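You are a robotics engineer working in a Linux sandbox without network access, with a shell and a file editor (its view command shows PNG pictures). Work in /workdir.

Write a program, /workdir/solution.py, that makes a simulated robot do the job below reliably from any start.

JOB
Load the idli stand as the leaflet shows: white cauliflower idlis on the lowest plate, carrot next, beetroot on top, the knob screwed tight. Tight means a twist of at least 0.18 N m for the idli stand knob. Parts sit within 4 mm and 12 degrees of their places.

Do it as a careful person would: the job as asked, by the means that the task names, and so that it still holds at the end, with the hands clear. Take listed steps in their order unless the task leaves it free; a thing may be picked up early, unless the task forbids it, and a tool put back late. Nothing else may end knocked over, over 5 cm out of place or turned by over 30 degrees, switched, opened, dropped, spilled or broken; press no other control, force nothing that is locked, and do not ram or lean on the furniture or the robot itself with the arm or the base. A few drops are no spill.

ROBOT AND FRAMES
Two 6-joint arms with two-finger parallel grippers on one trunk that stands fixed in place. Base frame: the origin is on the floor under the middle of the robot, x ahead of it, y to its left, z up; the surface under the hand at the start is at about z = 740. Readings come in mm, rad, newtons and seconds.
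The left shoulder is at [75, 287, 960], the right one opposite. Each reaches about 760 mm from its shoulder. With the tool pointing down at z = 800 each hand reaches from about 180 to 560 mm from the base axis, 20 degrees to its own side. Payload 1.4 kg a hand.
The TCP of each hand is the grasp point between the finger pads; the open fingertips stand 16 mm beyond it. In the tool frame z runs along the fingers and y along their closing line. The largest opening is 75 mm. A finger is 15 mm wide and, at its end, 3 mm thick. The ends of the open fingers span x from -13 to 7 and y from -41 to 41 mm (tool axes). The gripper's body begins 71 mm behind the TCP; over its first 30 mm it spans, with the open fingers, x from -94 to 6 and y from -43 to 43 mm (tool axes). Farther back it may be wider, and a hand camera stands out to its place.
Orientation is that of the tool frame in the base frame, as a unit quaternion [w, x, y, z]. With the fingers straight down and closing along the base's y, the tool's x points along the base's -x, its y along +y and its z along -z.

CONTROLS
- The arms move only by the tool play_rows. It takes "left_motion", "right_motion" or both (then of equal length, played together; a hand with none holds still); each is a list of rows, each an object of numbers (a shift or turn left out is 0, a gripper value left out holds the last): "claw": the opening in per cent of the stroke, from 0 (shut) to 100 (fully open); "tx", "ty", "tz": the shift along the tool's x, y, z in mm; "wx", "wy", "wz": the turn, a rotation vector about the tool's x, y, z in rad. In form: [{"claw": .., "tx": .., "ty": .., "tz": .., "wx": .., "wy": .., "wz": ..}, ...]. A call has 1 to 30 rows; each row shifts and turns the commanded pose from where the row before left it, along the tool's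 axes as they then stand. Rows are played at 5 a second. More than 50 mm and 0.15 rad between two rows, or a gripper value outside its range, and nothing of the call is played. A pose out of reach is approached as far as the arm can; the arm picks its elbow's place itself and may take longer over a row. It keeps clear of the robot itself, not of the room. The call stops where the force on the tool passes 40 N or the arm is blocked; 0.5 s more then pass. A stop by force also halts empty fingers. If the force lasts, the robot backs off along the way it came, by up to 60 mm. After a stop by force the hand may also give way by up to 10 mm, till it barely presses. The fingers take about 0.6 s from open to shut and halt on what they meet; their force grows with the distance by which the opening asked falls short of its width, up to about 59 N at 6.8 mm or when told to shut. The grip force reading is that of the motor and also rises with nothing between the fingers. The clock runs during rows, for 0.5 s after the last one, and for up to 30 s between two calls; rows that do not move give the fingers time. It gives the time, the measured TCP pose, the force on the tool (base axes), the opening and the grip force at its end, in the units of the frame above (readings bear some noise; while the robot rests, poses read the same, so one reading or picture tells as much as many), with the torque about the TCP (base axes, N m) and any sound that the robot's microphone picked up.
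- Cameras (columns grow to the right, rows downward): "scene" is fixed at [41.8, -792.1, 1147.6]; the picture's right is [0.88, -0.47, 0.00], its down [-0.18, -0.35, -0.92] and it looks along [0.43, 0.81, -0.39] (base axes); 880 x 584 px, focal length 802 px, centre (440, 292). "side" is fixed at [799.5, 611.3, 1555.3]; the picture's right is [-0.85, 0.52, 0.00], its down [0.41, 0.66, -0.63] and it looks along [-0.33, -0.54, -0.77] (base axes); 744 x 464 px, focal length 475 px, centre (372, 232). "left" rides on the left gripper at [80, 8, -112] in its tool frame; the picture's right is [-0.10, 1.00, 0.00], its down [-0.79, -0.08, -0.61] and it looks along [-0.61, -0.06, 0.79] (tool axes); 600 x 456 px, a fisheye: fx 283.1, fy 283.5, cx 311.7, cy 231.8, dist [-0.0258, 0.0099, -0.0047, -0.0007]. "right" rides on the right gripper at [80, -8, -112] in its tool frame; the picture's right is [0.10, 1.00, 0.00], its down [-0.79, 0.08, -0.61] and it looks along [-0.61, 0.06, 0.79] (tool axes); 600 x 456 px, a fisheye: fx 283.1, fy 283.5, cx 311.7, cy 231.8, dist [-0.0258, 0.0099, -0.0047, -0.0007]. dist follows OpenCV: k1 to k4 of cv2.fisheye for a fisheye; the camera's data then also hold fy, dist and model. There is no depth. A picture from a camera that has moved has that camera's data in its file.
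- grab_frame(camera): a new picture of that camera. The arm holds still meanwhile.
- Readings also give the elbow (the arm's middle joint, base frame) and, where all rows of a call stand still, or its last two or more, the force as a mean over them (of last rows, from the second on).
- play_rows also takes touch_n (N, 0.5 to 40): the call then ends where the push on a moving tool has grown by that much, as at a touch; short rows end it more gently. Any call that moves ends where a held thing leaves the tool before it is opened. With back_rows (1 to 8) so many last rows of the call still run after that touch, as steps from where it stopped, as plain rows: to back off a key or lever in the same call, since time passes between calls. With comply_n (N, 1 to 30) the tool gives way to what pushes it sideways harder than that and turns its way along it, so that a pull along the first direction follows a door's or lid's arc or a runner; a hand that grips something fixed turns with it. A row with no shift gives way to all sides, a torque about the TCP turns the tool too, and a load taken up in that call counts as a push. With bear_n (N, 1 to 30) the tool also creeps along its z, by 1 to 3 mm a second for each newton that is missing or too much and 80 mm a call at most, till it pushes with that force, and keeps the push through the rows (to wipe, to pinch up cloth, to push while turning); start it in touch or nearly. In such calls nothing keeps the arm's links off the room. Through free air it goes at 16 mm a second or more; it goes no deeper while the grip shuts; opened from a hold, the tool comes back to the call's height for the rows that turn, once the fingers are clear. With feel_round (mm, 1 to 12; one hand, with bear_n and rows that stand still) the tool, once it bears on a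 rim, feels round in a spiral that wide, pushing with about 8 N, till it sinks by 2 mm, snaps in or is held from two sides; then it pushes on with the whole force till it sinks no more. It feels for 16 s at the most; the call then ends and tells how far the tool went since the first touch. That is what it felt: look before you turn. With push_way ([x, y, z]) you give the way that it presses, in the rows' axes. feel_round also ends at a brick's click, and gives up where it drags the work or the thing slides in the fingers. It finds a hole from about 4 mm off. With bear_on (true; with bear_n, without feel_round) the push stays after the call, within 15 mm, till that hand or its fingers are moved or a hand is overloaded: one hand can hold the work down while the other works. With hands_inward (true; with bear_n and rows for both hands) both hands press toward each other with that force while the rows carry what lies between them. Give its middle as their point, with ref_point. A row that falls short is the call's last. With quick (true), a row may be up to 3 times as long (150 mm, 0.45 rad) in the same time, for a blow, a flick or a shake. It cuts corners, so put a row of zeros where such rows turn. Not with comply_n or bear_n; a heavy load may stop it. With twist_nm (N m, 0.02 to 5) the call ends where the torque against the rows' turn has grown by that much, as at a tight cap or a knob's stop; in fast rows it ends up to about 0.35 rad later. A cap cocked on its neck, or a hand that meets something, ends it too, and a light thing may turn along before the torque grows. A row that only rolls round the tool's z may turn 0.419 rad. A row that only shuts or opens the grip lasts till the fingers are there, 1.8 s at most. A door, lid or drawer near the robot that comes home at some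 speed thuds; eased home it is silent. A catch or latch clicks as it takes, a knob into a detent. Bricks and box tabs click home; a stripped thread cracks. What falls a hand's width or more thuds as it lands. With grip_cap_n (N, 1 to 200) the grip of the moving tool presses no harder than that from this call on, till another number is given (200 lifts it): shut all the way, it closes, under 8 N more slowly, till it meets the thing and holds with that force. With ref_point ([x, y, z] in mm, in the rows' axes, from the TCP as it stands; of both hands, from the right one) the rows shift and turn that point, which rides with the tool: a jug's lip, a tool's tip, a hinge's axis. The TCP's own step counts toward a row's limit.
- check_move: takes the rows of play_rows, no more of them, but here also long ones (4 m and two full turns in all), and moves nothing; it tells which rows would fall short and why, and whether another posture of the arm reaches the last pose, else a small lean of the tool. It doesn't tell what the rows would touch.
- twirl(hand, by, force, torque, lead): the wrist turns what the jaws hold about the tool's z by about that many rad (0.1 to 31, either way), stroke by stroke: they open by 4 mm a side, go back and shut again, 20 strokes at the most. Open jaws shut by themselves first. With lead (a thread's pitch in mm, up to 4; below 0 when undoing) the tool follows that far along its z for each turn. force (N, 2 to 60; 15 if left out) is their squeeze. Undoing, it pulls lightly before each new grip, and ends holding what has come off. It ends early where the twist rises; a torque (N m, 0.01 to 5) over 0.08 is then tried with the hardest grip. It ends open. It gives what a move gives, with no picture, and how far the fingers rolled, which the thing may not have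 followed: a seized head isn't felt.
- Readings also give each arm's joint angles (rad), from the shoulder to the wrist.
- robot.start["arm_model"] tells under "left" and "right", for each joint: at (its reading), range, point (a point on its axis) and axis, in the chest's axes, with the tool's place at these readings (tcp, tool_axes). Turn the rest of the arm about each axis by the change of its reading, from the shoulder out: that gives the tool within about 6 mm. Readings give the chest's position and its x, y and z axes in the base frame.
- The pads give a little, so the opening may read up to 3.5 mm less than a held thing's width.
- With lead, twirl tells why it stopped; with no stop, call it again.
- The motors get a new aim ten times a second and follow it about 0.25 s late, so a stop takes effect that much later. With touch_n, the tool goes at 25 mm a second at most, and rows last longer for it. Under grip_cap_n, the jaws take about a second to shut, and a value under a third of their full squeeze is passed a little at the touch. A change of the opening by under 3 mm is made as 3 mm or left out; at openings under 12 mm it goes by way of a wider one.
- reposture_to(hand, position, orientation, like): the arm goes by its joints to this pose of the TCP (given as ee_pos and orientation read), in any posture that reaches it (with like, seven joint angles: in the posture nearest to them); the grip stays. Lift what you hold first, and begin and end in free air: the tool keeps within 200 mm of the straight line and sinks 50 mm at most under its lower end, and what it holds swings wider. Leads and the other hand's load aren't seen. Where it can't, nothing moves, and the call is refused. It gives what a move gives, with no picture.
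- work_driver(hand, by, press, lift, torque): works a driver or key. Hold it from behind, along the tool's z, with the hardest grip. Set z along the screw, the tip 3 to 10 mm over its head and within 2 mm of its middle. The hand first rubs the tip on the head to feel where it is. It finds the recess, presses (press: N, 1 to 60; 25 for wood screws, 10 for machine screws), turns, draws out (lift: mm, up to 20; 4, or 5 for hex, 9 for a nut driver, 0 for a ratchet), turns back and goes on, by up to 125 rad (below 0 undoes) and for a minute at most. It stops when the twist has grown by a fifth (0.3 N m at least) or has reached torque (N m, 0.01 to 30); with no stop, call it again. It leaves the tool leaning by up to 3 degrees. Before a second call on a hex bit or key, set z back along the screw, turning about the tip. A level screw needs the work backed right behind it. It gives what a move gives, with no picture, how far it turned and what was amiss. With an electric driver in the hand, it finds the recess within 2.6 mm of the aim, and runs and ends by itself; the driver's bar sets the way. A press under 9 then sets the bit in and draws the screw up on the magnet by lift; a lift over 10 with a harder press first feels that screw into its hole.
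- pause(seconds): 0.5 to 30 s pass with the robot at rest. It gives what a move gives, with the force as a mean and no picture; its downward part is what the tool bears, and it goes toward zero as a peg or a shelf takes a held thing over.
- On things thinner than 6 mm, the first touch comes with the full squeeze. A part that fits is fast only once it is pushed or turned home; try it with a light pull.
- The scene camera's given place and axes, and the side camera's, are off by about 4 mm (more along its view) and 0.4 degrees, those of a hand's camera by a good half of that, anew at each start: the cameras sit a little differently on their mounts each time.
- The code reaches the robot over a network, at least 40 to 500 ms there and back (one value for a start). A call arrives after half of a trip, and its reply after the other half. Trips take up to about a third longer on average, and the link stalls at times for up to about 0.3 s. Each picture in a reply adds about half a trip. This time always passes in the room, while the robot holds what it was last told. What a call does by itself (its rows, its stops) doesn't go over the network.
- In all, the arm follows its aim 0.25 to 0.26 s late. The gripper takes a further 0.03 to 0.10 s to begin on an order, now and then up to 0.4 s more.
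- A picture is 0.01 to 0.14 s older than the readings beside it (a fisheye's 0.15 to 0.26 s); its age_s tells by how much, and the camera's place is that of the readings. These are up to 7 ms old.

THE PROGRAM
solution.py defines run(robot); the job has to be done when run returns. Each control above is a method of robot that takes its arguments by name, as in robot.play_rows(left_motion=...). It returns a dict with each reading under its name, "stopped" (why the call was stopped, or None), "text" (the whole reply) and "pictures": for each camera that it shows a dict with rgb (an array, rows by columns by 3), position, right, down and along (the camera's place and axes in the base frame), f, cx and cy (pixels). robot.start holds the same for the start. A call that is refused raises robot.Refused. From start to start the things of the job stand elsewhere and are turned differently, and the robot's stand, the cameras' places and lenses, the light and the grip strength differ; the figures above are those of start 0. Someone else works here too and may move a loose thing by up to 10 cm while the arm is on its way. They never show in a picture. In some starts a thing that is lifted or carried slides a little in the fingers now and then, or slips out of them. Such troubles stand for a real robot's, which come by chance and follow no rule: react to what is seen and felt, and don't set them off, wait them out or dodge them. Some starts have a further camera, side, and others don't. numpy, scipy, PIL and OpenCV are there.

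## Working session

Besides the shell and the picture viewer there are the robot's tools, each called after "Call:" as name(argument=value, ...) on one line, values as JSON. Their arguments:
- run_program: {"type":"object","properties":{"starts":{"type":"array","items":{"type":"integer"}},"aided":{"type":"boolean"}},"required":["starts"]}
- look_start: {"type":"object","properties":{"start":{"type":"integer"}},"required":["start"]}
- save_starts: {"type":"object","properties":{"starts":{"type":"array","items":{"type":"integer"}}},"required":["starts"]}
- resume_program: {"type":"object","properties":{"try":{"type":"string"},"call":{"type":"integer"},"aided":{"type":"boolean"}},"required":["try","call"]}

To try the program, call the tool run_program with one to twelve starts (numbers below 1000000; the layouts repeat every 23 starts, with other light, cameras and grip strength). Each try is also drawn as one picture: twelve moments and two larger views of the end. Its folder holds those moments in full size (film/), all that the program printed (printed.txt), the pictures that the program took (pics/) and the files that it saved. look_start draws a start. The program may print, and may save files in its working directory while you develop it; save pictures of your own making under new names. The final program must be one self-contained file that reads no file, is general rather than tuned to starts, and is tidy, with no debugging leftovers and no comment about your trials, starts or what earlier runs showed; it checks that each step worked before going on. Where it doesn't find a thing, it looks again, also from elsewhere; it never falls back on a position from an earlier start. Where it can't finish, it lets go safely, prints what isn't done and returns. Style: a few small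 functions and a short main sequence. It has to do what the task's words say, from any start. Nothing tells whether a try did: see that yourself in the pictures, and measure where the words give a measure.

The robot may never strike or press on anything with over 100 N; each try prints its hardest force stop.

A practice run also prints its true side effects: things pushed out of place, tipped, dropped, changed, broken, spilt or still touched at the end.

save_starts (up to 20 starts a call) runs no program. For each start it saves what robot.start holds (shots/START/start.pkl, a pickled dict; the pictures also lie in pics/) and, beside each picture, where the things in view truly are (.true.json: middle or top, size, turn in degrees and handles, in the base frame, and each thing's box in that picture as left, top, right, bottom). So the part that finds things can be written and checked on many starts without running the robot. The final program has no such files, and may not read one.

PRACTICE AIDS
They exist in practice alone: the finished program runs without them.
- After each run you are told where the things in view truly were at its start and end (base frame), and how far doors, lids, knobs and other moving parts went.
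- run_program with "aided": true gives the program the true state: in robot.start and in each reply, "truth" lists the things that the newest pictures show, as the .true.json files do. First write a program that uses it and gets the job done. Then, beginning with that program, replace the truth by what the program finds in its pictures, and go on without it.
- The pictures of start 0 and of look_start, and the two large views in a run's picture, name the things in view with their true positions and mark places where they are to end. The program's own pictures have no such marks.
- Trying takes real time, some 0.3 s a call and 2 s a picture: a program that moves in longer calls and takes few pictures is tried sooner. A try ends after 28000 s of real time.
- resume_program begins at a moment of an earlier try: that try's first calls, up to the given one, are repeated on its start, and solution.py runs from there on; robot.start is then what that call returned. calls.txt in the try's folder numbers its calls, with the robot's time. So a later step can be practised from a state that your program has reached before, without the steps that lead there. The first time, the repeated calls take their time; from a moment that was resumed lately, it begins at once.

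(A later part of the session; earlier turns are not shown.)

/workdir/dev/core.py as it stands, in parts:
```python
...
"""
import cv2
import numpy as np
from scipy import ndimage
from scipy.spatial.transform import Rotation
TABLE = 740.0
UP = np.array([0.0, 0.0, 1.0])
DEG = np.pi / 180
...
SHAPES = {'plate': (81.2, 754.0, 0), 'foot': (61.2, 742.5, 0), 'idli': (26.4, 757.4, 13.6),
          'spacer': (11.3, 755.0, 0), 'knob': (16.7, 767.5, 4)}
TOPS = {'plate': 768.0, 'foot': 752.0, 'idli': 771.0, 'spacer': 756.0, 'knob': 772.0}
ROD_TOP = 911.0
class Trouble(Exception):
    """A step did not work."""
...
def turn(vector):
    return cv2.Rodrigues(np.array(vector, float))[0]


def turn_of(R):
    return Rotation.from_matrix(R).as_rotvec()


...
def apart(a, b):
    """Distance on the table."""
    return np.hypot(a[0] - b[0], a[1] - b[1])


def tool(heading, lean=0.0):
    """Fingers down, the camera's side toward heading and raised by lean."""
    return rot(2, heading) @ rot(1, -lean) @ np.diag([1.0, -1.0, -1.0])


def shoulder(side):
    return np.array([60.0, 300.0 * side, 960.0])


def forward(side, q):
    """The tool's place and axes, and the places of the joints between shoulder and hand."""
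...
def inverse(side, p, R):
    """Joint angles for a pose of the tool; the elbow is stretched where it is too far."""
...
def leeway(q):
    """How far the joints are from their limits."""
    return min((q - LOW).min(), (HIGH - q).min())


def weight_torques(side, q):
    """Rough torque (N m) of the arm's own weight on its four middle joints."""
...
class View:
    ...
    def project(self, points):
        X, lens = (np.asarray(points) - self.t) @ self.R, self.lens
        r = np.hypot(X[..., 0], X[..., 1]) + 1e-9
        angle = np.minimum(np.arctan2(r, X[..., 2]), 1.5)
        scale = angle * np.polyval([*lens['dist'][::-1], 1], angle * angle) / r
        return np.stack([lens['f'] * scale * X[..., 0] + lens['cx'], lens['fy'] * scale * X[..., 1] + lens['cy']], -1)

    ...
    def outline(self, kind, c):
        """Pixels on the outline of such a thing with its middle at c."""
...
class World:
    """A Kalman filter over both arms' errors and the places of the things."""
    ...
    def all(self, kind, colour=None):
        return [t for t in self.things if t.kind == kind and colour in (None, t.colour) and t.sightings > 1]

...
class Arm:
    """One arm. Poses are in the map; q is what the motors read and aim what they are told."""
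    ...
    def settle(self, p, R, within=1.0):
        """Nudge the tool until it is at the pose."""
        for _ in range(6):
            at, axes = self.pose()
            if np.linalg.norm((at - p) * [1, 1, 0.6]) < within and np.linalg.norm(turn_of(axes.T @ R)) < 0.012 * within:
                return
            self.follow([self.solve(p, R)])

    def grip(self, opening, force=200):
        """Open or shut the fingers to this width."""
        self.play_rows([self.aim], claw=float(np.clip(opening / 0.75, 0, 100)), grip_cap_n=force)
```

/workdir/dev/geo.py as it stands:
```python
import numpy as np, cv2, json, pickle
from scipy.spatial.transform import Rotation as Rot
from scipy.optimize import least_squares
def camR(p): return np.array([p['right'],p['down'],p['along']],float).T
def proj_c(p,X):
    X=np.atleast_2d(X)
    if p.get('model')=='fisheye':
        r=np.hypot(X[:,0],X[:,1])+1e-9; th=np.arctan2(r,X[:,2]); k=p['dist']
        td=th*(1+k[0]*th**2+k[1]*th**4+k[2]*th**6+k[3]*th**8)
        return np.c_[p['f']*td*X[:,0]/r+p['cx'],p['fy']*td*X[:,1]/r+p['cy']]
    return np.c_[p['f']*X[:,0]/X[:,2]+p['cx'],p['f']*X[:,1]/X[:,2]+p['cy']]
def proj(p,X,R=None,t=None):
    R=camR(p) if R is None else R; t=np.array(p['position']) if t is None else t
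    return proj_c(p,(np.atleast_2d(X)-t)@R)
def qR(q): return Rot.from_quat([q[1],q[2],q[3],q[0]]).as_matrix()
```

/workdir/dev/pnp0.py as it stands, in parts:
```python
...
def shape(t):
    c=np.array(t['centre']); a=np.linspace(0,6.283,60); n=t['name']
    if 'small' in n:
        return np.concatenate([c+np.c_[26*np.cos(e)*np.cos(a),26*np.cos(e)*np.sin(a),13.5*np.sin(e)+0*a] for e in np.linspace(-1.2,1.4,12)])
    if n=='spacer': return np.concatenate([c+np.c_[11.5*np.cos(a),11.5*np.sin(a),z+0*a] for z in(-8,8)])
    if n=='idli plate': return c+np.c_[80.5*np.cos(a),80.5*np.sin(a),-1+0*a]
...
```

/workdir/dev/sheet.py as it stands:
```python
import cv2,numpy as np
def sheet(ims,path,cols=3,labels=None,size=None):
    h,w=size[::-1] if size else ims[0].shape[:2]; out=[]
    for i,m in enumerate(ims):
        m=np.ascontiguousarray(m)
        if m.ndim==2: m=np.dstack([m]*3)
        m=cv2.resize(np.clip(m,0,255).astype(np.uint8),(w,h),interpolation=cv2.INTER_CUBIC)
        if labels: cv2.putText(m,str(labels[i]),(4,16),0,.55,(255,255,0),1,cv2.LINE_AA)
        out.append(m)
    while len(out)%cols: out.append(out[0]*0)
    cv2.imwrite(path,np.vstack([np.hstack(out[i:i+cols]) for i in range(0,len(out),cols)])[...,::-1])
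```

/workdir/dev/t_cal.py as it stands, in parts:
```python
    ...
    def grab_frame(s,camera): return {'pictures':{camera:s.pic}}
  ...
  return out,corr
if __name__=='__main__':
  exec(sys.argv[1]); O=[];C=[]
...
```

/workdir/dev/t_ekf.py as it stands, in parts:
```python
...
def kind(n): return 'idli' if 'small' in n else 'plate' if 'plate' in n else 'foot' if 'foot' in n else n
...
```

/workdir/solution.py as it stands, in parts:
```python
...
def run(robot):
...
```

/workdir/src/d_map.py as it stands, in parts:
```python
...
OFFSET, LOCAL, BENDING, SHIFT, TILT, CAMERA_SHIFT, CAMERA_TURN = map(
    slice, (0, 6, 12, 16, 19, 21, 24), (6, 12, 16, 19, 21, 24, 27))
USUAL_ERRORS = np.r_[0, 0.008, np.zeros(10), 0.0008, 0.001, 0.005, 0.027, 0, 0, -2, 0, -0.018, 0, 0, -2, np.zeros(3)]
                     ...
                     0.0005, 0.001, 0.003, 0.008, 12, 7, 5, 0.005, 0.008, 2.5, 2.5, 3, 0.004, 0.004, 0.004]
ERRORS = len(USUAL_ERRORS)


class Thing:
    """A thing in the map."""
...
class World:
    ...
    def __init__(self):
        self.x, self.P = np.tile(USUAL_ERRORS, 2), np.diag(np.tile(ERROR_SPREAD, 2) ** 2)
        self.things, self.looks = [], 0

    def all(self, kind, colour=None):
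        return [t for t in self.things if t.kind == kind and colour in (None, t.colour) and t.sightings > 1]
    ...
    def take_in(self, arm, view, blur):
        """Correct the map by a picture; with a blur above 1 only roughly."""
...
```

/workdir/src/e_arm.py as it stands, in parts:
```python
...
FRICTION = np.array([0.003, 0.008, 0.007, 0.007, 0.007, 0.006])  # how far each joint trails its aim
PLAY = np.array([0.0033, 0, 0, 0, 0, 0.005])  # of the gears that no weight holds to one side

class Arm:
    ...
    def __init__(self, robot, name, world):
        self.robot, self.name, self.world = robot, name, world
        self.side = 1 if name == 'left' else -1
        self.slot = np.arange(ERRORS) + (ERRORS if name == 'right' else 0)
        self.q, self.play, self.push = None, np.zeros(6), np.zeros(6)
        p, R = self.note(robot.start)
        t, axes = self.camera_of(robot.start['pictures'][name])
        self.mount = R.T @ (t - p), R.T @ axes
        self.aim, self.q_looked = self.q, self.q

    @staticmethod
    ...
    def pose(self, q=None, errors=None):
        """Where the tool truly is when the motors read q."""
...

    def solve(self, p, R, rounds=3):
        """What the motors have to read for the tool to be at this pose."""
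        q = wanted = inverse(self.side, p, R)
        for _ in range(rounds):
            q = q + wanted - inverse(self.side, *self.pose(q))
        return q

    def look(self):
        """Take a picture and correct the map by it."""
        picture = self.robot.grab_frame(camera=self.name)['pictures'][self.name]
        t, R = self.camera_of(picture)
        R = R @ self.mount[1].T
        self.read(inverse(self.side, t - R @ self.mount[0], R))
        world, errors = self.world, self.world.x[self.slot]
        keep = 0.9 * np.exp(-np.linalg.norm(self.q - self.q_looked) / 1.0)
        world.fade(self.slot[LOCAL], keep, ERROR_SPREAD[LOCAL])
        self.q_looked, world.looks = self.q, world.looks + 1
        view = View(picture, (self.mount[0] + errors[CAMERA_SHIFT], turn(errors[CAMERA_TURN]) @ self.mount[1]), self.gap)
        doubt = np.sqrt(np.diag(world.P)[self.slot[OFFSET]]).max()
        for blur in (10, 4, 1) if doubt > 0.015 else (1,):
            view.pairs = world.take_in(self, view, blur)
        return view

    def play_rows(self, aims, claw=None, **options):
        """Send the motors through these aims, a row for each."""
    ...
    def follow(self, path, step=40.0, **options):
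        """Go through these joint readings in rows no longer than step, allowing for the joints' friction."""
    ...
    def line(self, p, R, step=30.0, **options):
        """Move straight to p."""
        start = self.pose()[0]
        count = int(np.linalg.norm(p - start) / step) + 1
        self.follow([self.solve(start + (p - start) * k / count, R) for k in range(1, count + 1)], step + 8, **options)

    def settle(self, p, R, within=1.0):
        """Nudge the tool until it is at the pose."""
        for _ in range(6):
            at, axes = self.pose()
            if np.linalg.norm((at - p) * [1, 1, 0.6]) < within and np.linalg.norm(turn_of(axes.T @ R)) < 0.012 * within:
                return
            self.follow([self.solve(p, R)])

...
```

```bash
cd /workdir; sed -i 's/PLAY = np.array(\[0.0033, 0, 0, 0, 0, 0.005\])/PLAY = np.array([0.0033, 0, 0, 0, 0.001, 0.002])/' src/e_arm.py; python3 - <<'E'
import sys; sys.path.insert(0,'/workdir/dev')
from sheet import *; from geo import *
ims=[];lab=[]
for n in range(23):
    for k in (n,n+23):
        try: s=pickle.load(open(f'shots/{k}/start.pkl','rb'))
        except: continue
        if 'side' in s['pictures']: break
        s=None
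    if s is None or 'side' not in s['pictures']: s=pickle.load(open(f'shots/{n}/start.pkl','rb'))
    p=s['pictures'].get('side') or s['pictures']['scene']
    X,Y=np.meshgrid(np.arange(900,100,-3.),np.arange(600,-600,-3.),indexing='ij')
    u=proj(p,np.c_[X.ravel(),Y.ravel(),np.full(X.size,745)]).reshape(*X.shape,2).astype(np.float32)
    m=cv2.remap(p['rgb'],u[...,0],u[...,1],cv2.INTER_LINEAR)
    for x in(300,600): cv2.line(m,(0,(900-x)//3),(400,(900-x)//3),(255,0,0),1)
    cv2.line(m,(200,0),(200,300),(255,0,0),1)
    ims.append(m); lab.append(n)
sheet(ims,'/workdir/tmp/a.png',5,lab)
E
```

```text
(no output)
```

View /workdir/tmp/a.png

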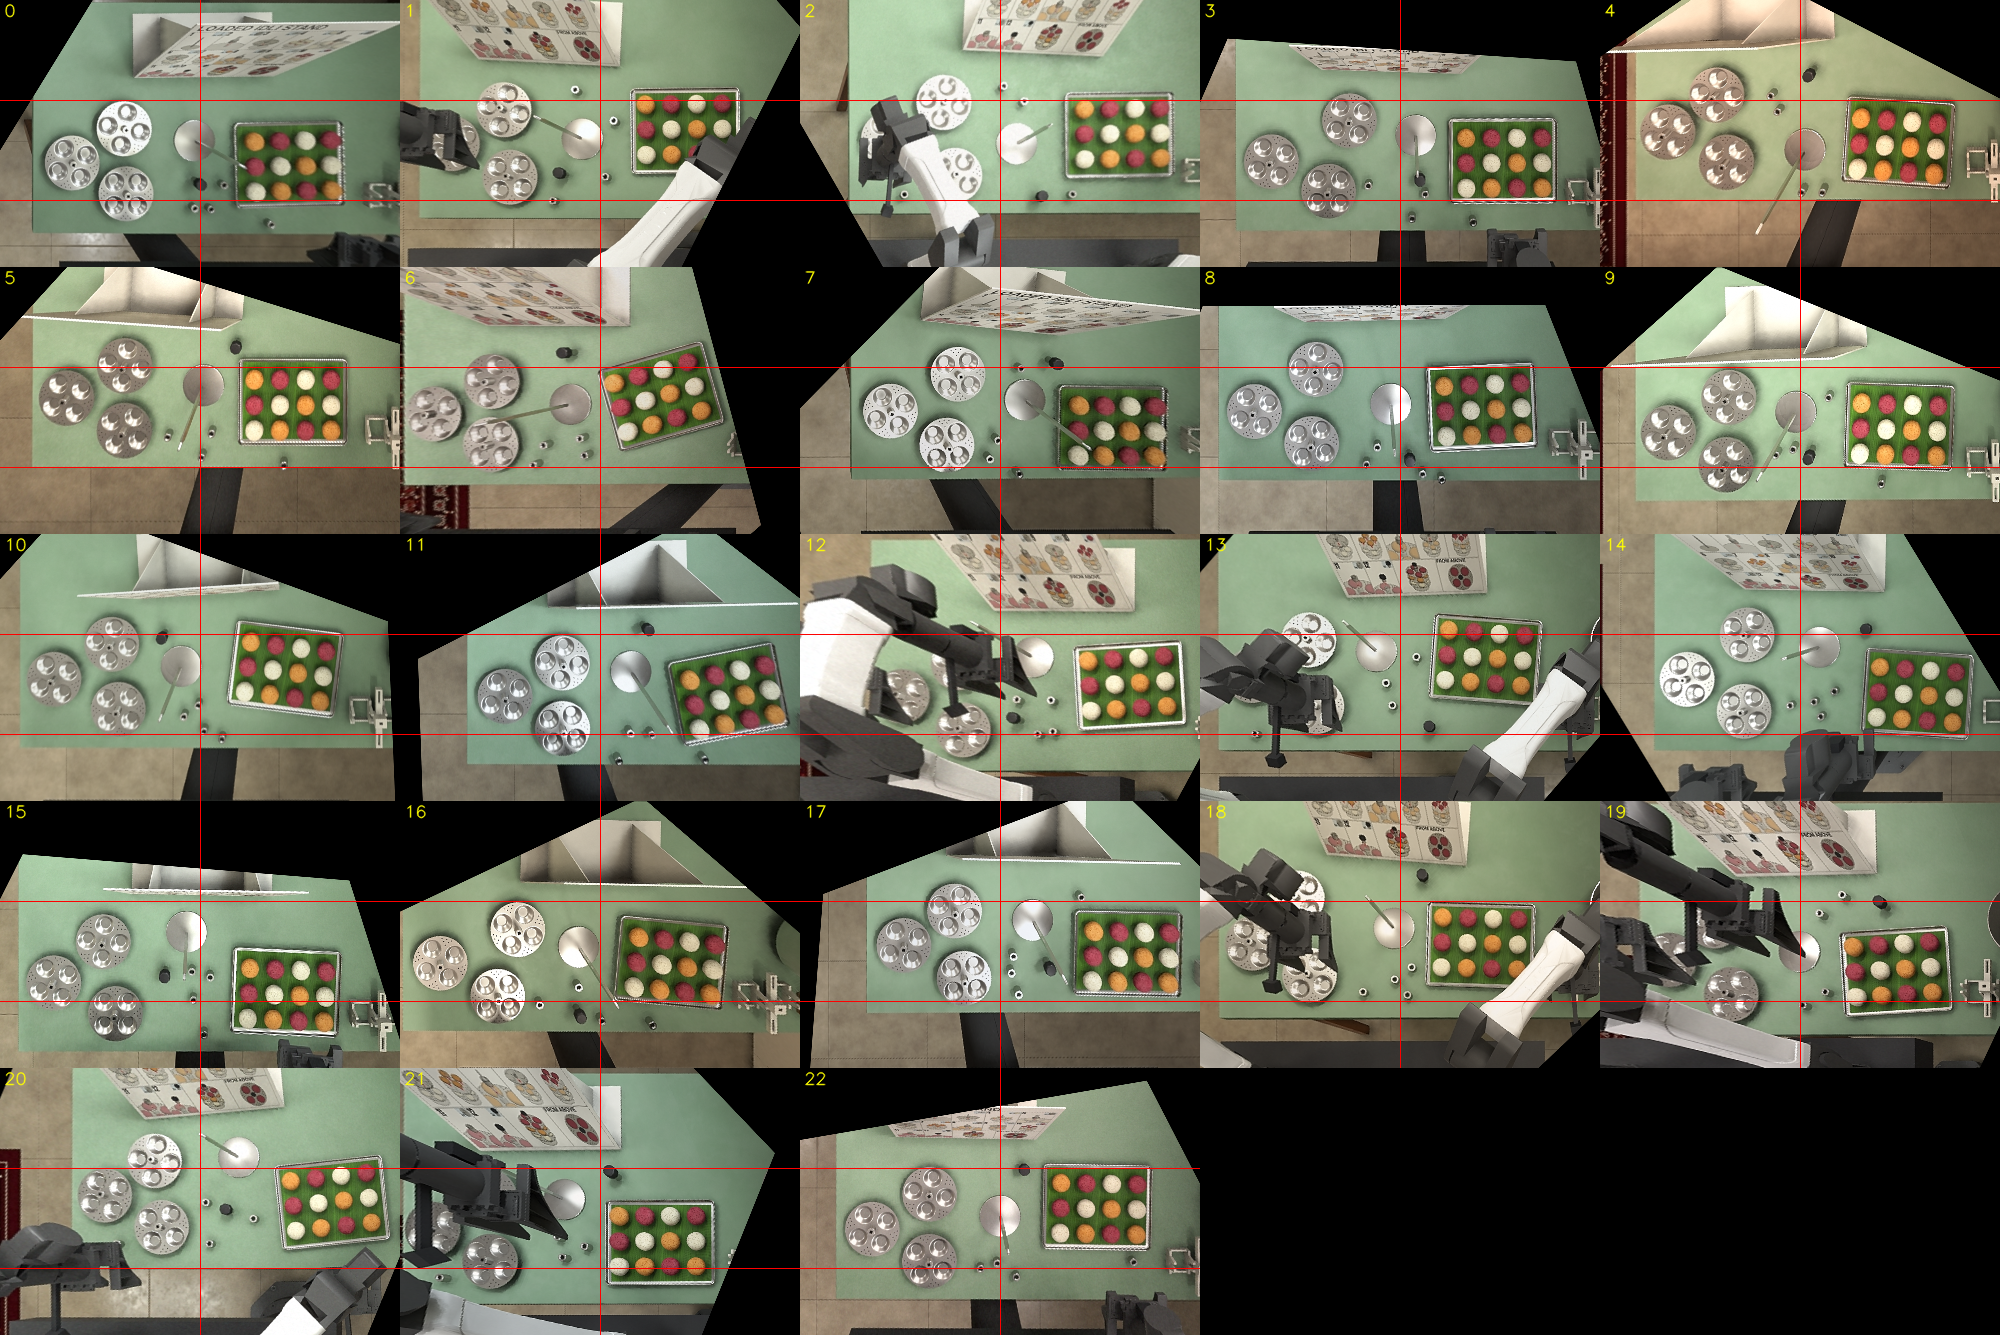

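```bash
cd /workdir; python3 - <<'E'
import sys; sys.path.insert(0,'/workdir/dev')
from geo import *
s=pickle.load(open('shots/0/start.pkl','rb')); p=s['pictures']['scene']
def ray(u,v,z):
    d=camR(p)@[(u-p['cx'])/p['f'],(v-p['cy'])/p['f'],1]; return (p['position']+d*(z-p['position'][2])/d[2]).round()
for z in(870,880,890,900): print(z,ray(188,330,z),ray(334,512,z),ray(108,445,z))
print(s['arm_model']['left'] if 0 else '')
print(s['text'][:600])
E
```

```text
870 [ 135. -190.  870.] [ 156. -456.  870.] [  57. -332.  870.]
880 [ 132. -212.  880.] [ 152. -468.  880.] [  57. -348.  880.]
890 [ 128. -234.  890.] [ 148. -480.  890.] [  56. -365.  890.]
900 [ 125. -255.  900.] [ 144. -492.  900.] [  56. -381.  900.]

t: 0.0
left_ee_pos: [257.4, 88.6, 1002.9]
left_orientation: [0.002, 0.002, 1.0, -0.009]
left_wrist_force: [-0.1, 0.3, 0.1]
left_wrist_torque: [-0.03, 0.03, 0.0]
left_finger_gap: 74.9
left_gripper_force: 0.0
left_joint angles: [0.714, 0.176, 0.0, 1.543, 1.408, 1.559, 0.709]
left_elbow: [110.0, 257.1, 1220.0]
right_ee_pos: [309.1, -124.0, 963.4]
right_orientation: [0.002, -0.004, 1.0, 0.008]
right_wrist_force: [-0.2, -0.5, 0.1]
right_wrist_torque: [0.01, 0.0, 0.02]
right_finger_gap: 74.9
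right_gripper_force: 0.1
right_joint angles: [0.536, 0.258, 0.0, 1.599, 1.274, 1.559, 0.529]
right_elbow: [13
```

```bash
cd /workdir; python3 - <<'E'
s=open('src/e_arm.py').read()
old=s[s.index("    def solve(self"):s.index("    def look(self")]
new='''    def solve(self, p, R):
        """What the motors have to read for the tool to be at this pose."""
        e, base = self.world.x[self.slot], shoulder(self.side)
        tilt = turn([*e[TILT], 0])
        q = inverse(self.side, base + (p - base - e[SHIFT]) @ tilt, tilt.T @ R) - e[OFFSET] - e[LOCAL]
        q[1:5] -= e[BENDING] * weight_torques(self.side, q)
        return q + np.clip(self.play + 5 * (q - self.q + self.play), -PLAY, PLAY)

'''
s=s.replace(old,new)
s=s.replace("        self.aim, self.q_looked = self.q, self.q\n","        self.aim, self.q_looked, self.held = self.q, self.q, None\n")
s=s.replace("""            view.pairs = world.take_in(self, view, blur)
""","""            view.pairs = world.take_in(self, view, blur)
        world.note_table(view)
        dev.looked(self, view)  #dev
""")
s=s.replace("""        for _ in range(6):
            at, axes = self.pose()
""","""        for _ in range(6):
            at, axes = self.pose()
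            dev.log('   settle', at - p, turn_of(axes @ R.T) / DEG)  #dev
""")
open('src/e_arm.py','w').write(s)
s=open('src/d_map.py').read()
s=s.replace("""        self.things, self.looks = [], 0
""","""        self.things, self.looks = [], 0
        self.bare = np.zeros(CELLS.shape[:2])
""")
s=s.replace("""ERRORS = len(USUAL_ERRORS)
""","""ERRORS = len(USUAL_ERRORS)
CELL = 4.0
CELLS = np.stack(np.meshgrid(np.arange(140, 760, CELL), np.arange(-640, 640, CELL), [TABLE], indexing='ij'), -1)[:, :, 0]
""")
s=s.rstrip()+'''

    def note_table(self, view):
        """Count for each cell of the table how often it showed as bare table top."""
        pixels = view.project(CELLS)
        near = np.linalg.norm(CELLS - view.t, axis=-1) < 2.2 * (view.t[2] - TABLE)
        green = (abs(view.at(view.hue, pixels) + 0.02) < 0.08) & (view.at(view.grey, pixels) > 0.45)
        self.bare += near & green & (view.at(view.free, pixels) > 0.5)

    def room(self):
        """For each cell, how far the bare table reaches around it, with the loose steel parts taken away."""
        bare = self.bare > 0
        for thing in self.things:
            if thing.kind != 'idli':
                bare |= distances(thing.c) < SHAPES[thing.kind][0] + 8
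        return CELL * ndimage.distance_transform_edt(np.pad(ndimage.median_filter(bare, 3), 1))[1:-1, 1:-1]


def distances(c):
    """From each cell of the table to c."""
    return np.hypot(CELLS[..., 0] - c[0], CELLS[..., 1] - c[1])


'''
open('src/d_map.py','w').write(s)
E
cat > src/f_plan.py <<'E'
# ---------------------------------------------------------------- keeping clear

PAD = np.array([0.0, 0.0, 9.0])  # where the fingers hold things, in the tool's axes
HOVER = 55.0
SHELF = 165.0, 900.0  # front and top of what the arms stand on


def hand_balls(gap):
    """Balls (x, y, z, radius) in the tool's axes that cover the hand."""
    def row(a, b, n):
        return np.linspace(a, b, n)
    finger = np.concatenate([row([7, 0, 16, 0], [7, 0, -58, 0], 12), row([7, 3, 16, 0], [7, 7, -5, 0], 3),
                             row([7, 7, -5, 0], [7, 29, -50, 0], 5), row([-5, 0, 16, 0], [-45, 0, -35, 0], 8),
                             row([-5, 3, 16, 0], [-45, 20, -35, 0], 6), row([-55, 10, -50, 9], [-85, 12, -58, 9], 4)])
    finger[:, 1] += gap / 2
    rails = [[x, y, -68, 10] for x in np.linspace(-84, -3, 8) for y in np.linspace(-33, 33, 7)]
    return np.concatenate([finger, finger * [1, -1, 1, 1], rails, row([-44, 0, -100, 31], [-44, 0, -190, 33], 6),
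                           [[-82, 0, -95, 16], [86, 0, -121, 21]], row([-10, 0, -122, 7], [70, 0, -122, 9], 10)])


def obstacles(world, but=()):
    """Upright cylinders (x, y, radius, top) around the things in the map."""
    found = [[0, 0, 0, 0]]
    for t in world.things:
        if t not in but:
            radius, height, _ = SHAPES[t.kind]
            top = TOPS[t.kind] + t.c[2] - height
            if t is world.stand:
                found += [[*t.c[:2], 6.5, ROD_TOP], [*t.c[:2], radius, world.loaded_to]]
            elif t.kind == 'plate':
                found += [[*t.c[:2], 12, top], [*t.c[:2], radius, t.c[2]]]
            else:
                found.append([*t.c[:2], radius, top])
    return np.array(found)


def clearance(arm, q, balls, cylinders):
    """How near the hand, its load and the forearm come to the table, the things and what lies behind them."""
    p, R = arm.pose(q)
    read, _, joints = forward(arm.side, q)
    links = np.array([joints[3], joints[2], *np.linspace(joints[2], joints[1], 5)[1:]]) + p - read
    c, radius = np.r_[p + balls[:, :3] @ R.T, links], np.r_[balls[:, 3], np.full(len(links), 45)]
    beside = np.hypot(c[:, :1] - cylinders[:, 0], c[:, 1:2] - cylinders[:, 1]) - cylinders[:, 2]
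    above = c[:, 2:] - cylinders[:, 3]
    things = np.where((beside > 0) & (above > 0), np.hypot(beside, above), np.maximum(beside, above)).min(1)
    shelf = np.maximum(c[:, 0] - SHELF[0], c[:, 2] - SHELF[1])
    behind = arm.world.back + 0.4 * (c[:, 2] - TABLE) - c[:, 0]
    return (np.min([things, shelf, behind, c[:, 2] - TABLE + 12], 0) - radius).min()


def awkwardness(arm, points, R, balls, cylinders):
    """A cost of having the pads at these points: infinite where the arm cannot or would touch something."""
    qs = [arm.solve(point - R @ PAD, R) for point in points]
    slack = min(map(leeway, qs))
    if slack < 0.06:
        return np.inf
    clear = min(clearance(arm, q, balls, cylinders) for q in qs)
    return np.inf if clear < 2 else 0.3 / min(slack, 0.4) + 20 / min(clear, 25)


def within_reach(arm, p, R):
    """Readings for the pose, or for the nearest one toward the arm's comfortable range."""
    outward = (p - shoulder(arm.side)) * [1, 1, 0]
    outward *= 1 - 330 / np.linalg.norm(outward)
    qs = [arm.solve(p - share * outward, R) for share in np.linspace(0, 1, 11)]
    return next((q for q in qs if leeway(q) > 0.05), None)


def travel(arm, p, R):
    """Go to a pose by the lowest way that keeps clear of everything."""
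    start, axes = arm.pose()
    goal, cylinders = arm.solve(p, R), obstacles(arm.world)
    balls = np.r_[hand_balls(arm.gap), arm.held.balls()] if arm.held else hand_balls(arm.gap)
    if leeway(goal) < 0.02:
        raise Trouble('a place is out of reach')
    ends = min(clearance(arm, q, balls, cylinders) for q in (arm.q, goal))
    ways = []
    for height in (0, 850, 900, 965, 1000):
        vias = [within_reach(arm, np.r_[at[:2], height], S) for at, S in ((start, axes), (p, R)) if at[2] < height - 10]
        way = [arm.q, *(q for q in vias if q is not None), goal]
        legs = [np.linspace(a, b, int(abs(b - a).max() / 0.05) + 2) for a, b in zip(way, way[1:])]
        steps = np.concatenate(legs)
        free = np.minimum(*(np.linalg.norm(steps[:, :3] - q[:3], axis=1) for q in (arm.q, goal)))
        spare = min(clearance(arm, q, balls, cylinders) - min(ends - 3 + 40 * f, 25) for q, f in zip(steps, free))
        ways.append((spare, way))
        if spare > 0:
            break
    spare, way = max(ways, key=lambda w: w[0])
    dev.log('  travel', arm.name, p, 'spare', spare, len(ways), 'ends', ends)  #dev
    arm.follow(way[1:], 35 if arm.held else 45)


def park(arm):
    travel(arm, np.array([260, 400 * arm.side, 990.0]), tool(np.pi))


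E
python3 - <<'E'
s=open('/workdir/src/d_map.py').read()
s=s.replace("        self.things, self.looks = [], 0\n","        self.things, self.looks = [], 0\n        self.stand, self.loaded_to, self.back = None, TOPS['foot'], 650.0\n")
open('/workdir/src/d_map.py','w').write(s)
E
cat > dev/dev.py <<'E'
import pickle,os,time,json,traceback,numpy as np,cv2
np.set_printoptions(precision=1,suppress=True,linewidth=220)
F=None; RB=None; SHOW=None
def fmt(a):
    if isinstance(a,(float,np.floating)): return '%.2f'%a
    if isinstance(a,(list,tuple)): return '['+' '.join(map(fmt,a))+']'
    return str(a)
def log(*a):
    s=f'{RB.n if RB else 0:4d} '+' '.join(map(fmt,a))
    if F: F.write(s+'\n'); F.flush()
    else: print(s)
def looked(arm,v):
    W=arm.world
    log('  look',W.looks,arm.name,arm.pose()[0],''.join(t.kind[0] if t.sightings>1 else t.kind[0].upper() for t,s in v.pairs),len(W.things),'local',W.x[arm.slot[6:12]]*1e3)
    if SHOW: SHOW(arm,v)
def draw(v,W):
    m=v.lens['rgb'].copy()
    for t in W.things:
        if np.hypot(*(t.c-v.t)[:2])>3*(v.t[2]-740): continue
        cv2.polylines(m,[np.int32(v.outline(t.kind,t.c)*16)],True,(255,0,0) if t.last_seen==W.looks else (0,0,255),1,cv2.LINE_AA,4)
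    return m
def light(r):
    r=dict(r)
    if 'pictures' in r: r['pictures']={c:{k:v for k,v in p.items() if k!='rgb'} for c,p in r['pictures'].items()}
    return r
def load(run):
    out=[]
    with open(run+'/calls.pkl','rb') as f:
        while True:
            try: out.append(pickle.load(f))
            except EOFError: return out
class End(BaseException): pass
class Tape:
    """Logs the robot's calls; can first replay the calls of an earlier run."""
    def __init__(s,robot,replay=None,upto=10**9,write=True):
        global F,RB; RB=s
        s.robot,s.n,s.old,s.upto,s.f=robot,0,load(replay) if replay else [],upto,None
        s.Refused=robot.Refused if robot else type('Refused',(Exception,),{})
        if write: F=open('log.txt','w'); s.f=open('calls.pkl','wb')
        s.start=s.next('start',{})
    def next(s,name,kw):
        if s.n<len(s.old) and s.n<=s.upto:
            e=s.old[s.n]
            if e['name']!=name: raise End(f'replay diverged at {s.n}: {name} for {e["name"]}')
            r=dict(e['r'])
            if 'pictures' in r: r['pictures']={c:dict(p,rgb=cv2.imread(f'{e["dir"]}/pics/{e["k"]:03d}_{c}.png')[...,::-1].copy()) for c,p in r['pictures'].items()}
        elif s.robot is None: raise End('end of tape')
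        else:
            r=s.robot.start if name=='start' else getattr(s.robot,name)(**kw)
            e=dict(name=name,kw=kw,r=light(r),dir=os.getcwd(),k=s.n)
        if s.f: pickle.dump(e,s.f); s.f.flush()
        if r.get('stopped'): log('STOPPED',r['stopped'])
        ex=[l for l in r.get('text','').split('\n') if l and not l.startswith(('left_','right_','chest','t:'))]
        if ex and name not in('start','grab_frame'): log('TEXT',name,ex)
        if r.get('truth'): s.truth=r['truth']['things'] if isinstance(r['truth'],dict) else r['truth']
        s.n+=1; return r
    def __getattr__(s,name):
        if name.startswith('_') or name=='truth': raise AttributeError(name)
        return lambda **kw:s.next(name,kw)
E
cat > dev/build.py <<'E'
import glob,re
def build(): return ''.join(open(f).read() for f in sorted(glob.glob('/workdir/src/[a-z]_*.py')))
if __name__=='__main__':
    s=build(); open('/workdir/dev/core.py','w').write(s.replace('import cv2\n','import cv2\nimport dev\n',1))
E
python3 dev/build.py; cat > tmp/t.py <<'E'
import sys; sys.path.insert(0,'/workdir/dev')
from core import *
for p,h,l in SURVEY if 0 else [((300,330,960),180,0),((400,250,940),-100,20),((330,330,900),100,20),((370,120,975),-120,15),((330,20,980),170,0),((440,90,975),170,-25),((470,300,930),180,-20),((300,150,950),110,15)]:
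    q=inverse(1,np.array(p,float),tool(h*DEG,l*DEG)); print(p,h,l,q.round(2),round(leeway(q),2))
E
python3 tmp/t.py
```

```text
(300, 330, 960) 180 0 [-0.1  0.1  1.9  1.2  1.6 -0.1] 0.3
(400, 250, 940) -100 20 [-0.1  0.4  1.6  1.2  1.2  1.2] 0.29
(330, 330, 900) 100 20 [ 0.2  0.2  2.   1.1  1.9 -1.1] 0.49
(370, 120, 975) -120 15 [0.3 0.4 1.4 1.4 1.3 1.3] 0.17
(330, 20, 980) 170 0 [0.7 0.6 1.  1.5 1.6 0.6] 0.01
(440, 90, 975) 170 -25 [0.5 0.4 1.4 1.  1.7 0.3] 0.58
(470, 300, 930) 180 -20 [-0.   0.4  1.6  0.8  1.6 -0. ] 0.69
(300, 150, 950) 110 15 [ 0.7  0.4  1.6  1.4  1.7 -0.5] 0.11
```

```bash
cd /workdir; cat > src/g_job.py <<'E'
# ---------------------------------------------------------------- the job

# Places of the left hand from which the table is looked over: x, y, z, heading and lean in degrees.
OUTLOOKS = [(380, 300, 975, 180, -10), (400, 250, 960, -100, 20), (350, 120, 975, -115, 12), (350, 40, 980, 170, -12),
            (460, 110, 975, 165, -25), (470, 300, 940, 180, -20), (330, 340, 900, 100, 20), (300, 380, 900, -100, 20)]


def survey(arm):
    """Look the table over from one arm's side."""
    for x, y, z, heading, lean in OUTLOOKS:
        q = within_reach(arm, np.array([x, y * arm.side, z], float), tool(heading * arm.side * DEG, lean * DEG))
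        if q is not None:
            arm.follow([q], 45)
            arm.look()


E
python3 dev/build.py; cat > solution.py <<'E'
import os; os.environ['OMP_NUM_THREADS']=os.environ['OPENBLAS_NUM_THREADS']='1'
import sys; sys.path.insert(0,'/workdir/dev')
from core import *
import dev
def true(robot,name): return [(t['centre'],t['yaw'],t['tilt']) for t in robot.truth if name in t['name']]
def run(robot):
    robot=dev.Tape(robot); W=World(); A=[Arm(robot,n,W) for n in('left','right')]
    for a in A:
        a.look(); a.follow([a.solve(np.array([280,380*a.side,990.]),tool(np.pi,-.15))],45)
    for a in A: survey(a); park(a)
    for t in W.things: dev.log(t.kind,t.colour,t.c,t.sightings)
    cv2.imwrite('room.png',np.uint8(np.clip(W.room()*3,0,255))[::-1,::-1])
    W.stand=S=W.all('foot')[0]; W.back=max(t.c[0]+SHAPES[t.kind][0] for t in W.things)+25
    a=min(A,key=lambda a:apart(S.c,shoulder(a.side))); d=S.c-shoulder(a.side); az=np.arctan2(d[1],d[0])
    for off in(0,-35,-20,20,35,10):
        R=tool(az+np.pi+off*DEG,-35*DEG)
        travel(a,np.r_[S.c[:2],945]-R@PAD,R); a.look()
        a.line(np.r_[S.c[:2],905]-R@PAD,R); a.look()
        p=np.r_[S.c[:2],865]-R@PAD
        a.line(p,R); a.settle(p,R); a.look(); a.settle(p,R)
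        dev.log('BEFORE heading',(az/DEG+off)%90,true(robot,'foot'),S.c)
        a.grip(0); dev.log('GAP',a.gap,a.reply[a.name+'_gripper_force']); a.look()
        dev.log('GRIPPED',true(robot,'foot'),S.c)
        if off==10:
            a.line(p+30*UP,R); a.settle(p+30*UP,R); robot.grab_frame(camera=a.name); dev.log('LIFT',true(robot,'foot'),a.reply[a.name+'_wrist_force'])
            p=p+[0,0,0]; b=[t for t in W.things if t.kind in('spacer','knob')]
            p2=p+[60,0,0] if S.c[0]<520 else p+[-60,0,0]
            a.line(p2+30*UP,R); a.line(p2,R); a.settle(p2,R)
        a.grip(75); a.line(np.r_[a.pose()[0][:2],950],R)
    park(a)
E
```

```text
(no output)
```

Call:
run_program(starts=[0,20], aided=true)

```text
start 0: the program ran to its end; ended at 168 s after 135 calls; force stops 0; side effects: none; picture: runs/007_start0/film.png
truly, at the start (base frame, mm): idli stand foot middle [483.0, 14.0, 825.0], turned -86.0 degrees; spacer middle [238.0, -206.0, 748.0], turned -54.0 degrees; idli plate middle [329.0, 225.0, 754.0], turned -91.0 degrees; small cauliflower idli middle [339.0, -155.0, 757.0], turned -99.0 degrees; small cauliflower idli middle [415.0, -228.0, 757.0], turned 6.0 degrees; small cauliflower idli middle [419.0, -378.0, 757.0], turned -67.0 degrees; small cauliflower idli middle [491.0, -301.0, 757.0], turned 158.0 degrees; spacer middle [283.0, -27.0, 748.0], turned -108.0 degrees; idli plate middle [522.0, 231.0, 754.0], turned -56.0 degrees; small carrot idli middle [341.0, -230.0, 757.0], turned 158.0 degrees; small carrot idli middle [345.0, -380.0, 757.0], turned -156.0 degrees; small carrot idli middle [417.0, -303.0, 757.0], turned 102.0 degrees; small carrot idli middle [487.0, -151.0, 757.0], turned -39.0 degrees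; spacer middle [355.0, -66.0, 748.0], turned 67.0 degrees; idli plate middle [420.0, 385.0, 754.0], turned -105.0 degrees; small beetroot idli middle [343.0, -305.0, 757.0], turned 78.0 degrees
truly, at the end (base frame, mm): idli stand foot middle [546.0, 13.0, 825.0], turned -55.0 degrees; spacer middle [238.0, -206.0, 748.0], turned -54.0 degrees; idli plate middle [329.0, 225.0, 754.0], turned -91.0 degrees; small cauliflower idli middle [339.0, -155.0, 757.0], turned -99.0 degrees; small cauliflower idli middle [415.0, -228.0, 757.0], turned 6.0 degrees; small cauliflower idli middle [419.0, -378.0, 757.0], turned -67.0 degrees; small cauliflower idli middle [491.0, -301.0, 757.0], turned 158.0 degrees; spacer middle [283.0, -27.0, 748.0], turned -108.0 degrees; idli plate middle [522.0, 231.0, 754.0], turned -56.0 degrees; small carrot idli middle [341.0, -230.0, 757.0], turned 158.0 degrees; small carrot idli middle [345.0, -380.0, 757.0], turned -156.0 degrees; small carrot idli middle [417.0, -303.0, 757.0], turned 102.0 degrees; small carrot idli middle [487.0, -151.0, 757.0], turned -39.0 degrees; spacer middle [355.0, -66.0, 748.0], turned 67.0 degrees; idli plate middle [420.0, 385.0, 754.0], turned -105.0 degrees; small beetroot idli middle [343.0, -305.0, 757.0], turned 78.0 degrees

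start 20: the program crashed; ended at 69 s after 38 calls; force stops 0; side effects: none; picture: runs/007_start20/film.png
truly, at the start (base frame, mm): idli stand foot middle [637.0, -108.0, 825.0], turned 39.0 degrees; spacer middle [499.0, -17.0, 748.0], turned 179.0 degrees; idli plate middle [425.0, 115.0, 754.0], turned -80.0 degrees; small cauliflower idli middle [414.0, -288.0, 757.0], turned -94.0 degrees; small cauliflower idli middle [496.0, -354.0, 757.0], turned 11.0 degrees; small cauliflower idli middle [512.0, -503.0, 757.0], turned -62.0 degrees; small cauliflower idli middle [578.0, -421.0, 757.0], turned 163.0 degrees; spacer middle [375.0, 248.0, 748.0], turned 121.0 degrees; idli plate middle [622.0, 137.0, 754.0], turned -53.0 degrees; small carrot idli middle [422.0, -362.0, 757.0], turned 163.0 degrees; small carrot idli middle [439.0, -511.0, 757.0], turned -151.0 degrees; small carrot idli middle [504.0, -429.0, 757.0], turned 107.0 degrees; small carrot idli middle [561.0, -272.0, 757.0], turned -35.0 degrees; spacer middle [376.0, -28.0, 748.0], turned -134.0 degrees; idli plate middle [520.0, 285.0, 754.0], turned -105.0 degrees; small beetroot idli middle [430.0, -437.0, 757.0], turned 83.0 degrees
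truly, at the end (base frame, mm): idli stand foot middle [637.0, -108.0, 825.0], turned 39.0 degrees; spacer middle [499.0, -17.0, 748.0], turned 179.0 degrees; idli plate middle [425.0, 115.0, 754.0], turned -80.0 degrees; small cauliflower idli middle [414.0, -288.0, 757.0], turned -94.0 degrees; small cauliflower idli middle [496.0, -354.0, 757.0], turned 11.0 degrees; small cauliflower idli middle [512.0, -503.0, 757.0], turned -62.0 degrees; small cauliflower idli middle [578.0, -421.0, 757.0], turned 163.0 degrees; spacer middle [375.0, 248.0, 748.0], turned 121.0 degrees; idli plate middle [622.0, 137.0, 754.0], turned -53.0 degrees; small carrot idli middle [422.0, -362.0, 757.0], turned 163.0 degrees; small carrot idli middle [439.0, -511.0, 757.0], turned -151.0 degrees; small carrot idli middle [504.0, -429.0, 757.0], turned 107.0 degrees; small carrot idli middle [561.0, -272.0, 757.0], turned -35.0 degrees; spacer middle [376.0, -28.0, 748.0], turned -134.0 degrees; idli plate middle [520.0, 285.0, 754.0], turned -105.0 degrees; small beetroot idli middle [430.0, -437.0, 757.0], turned 83.0 degrees
Traceback (most recent call last):
  File "solution.py", line 17, in run
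    travel(a,np.r_[S.c[:2],945]-R@PAD,R); a.look()
    ~~~~~~^^^^^^^^^^^^^^^^^^^^^^^^^^^^^^
  File "/workdir/dev/core.py", line 641, in travel
    raise Trouble('a place is out of reach')
core.Trouble: a place is out of reach
```

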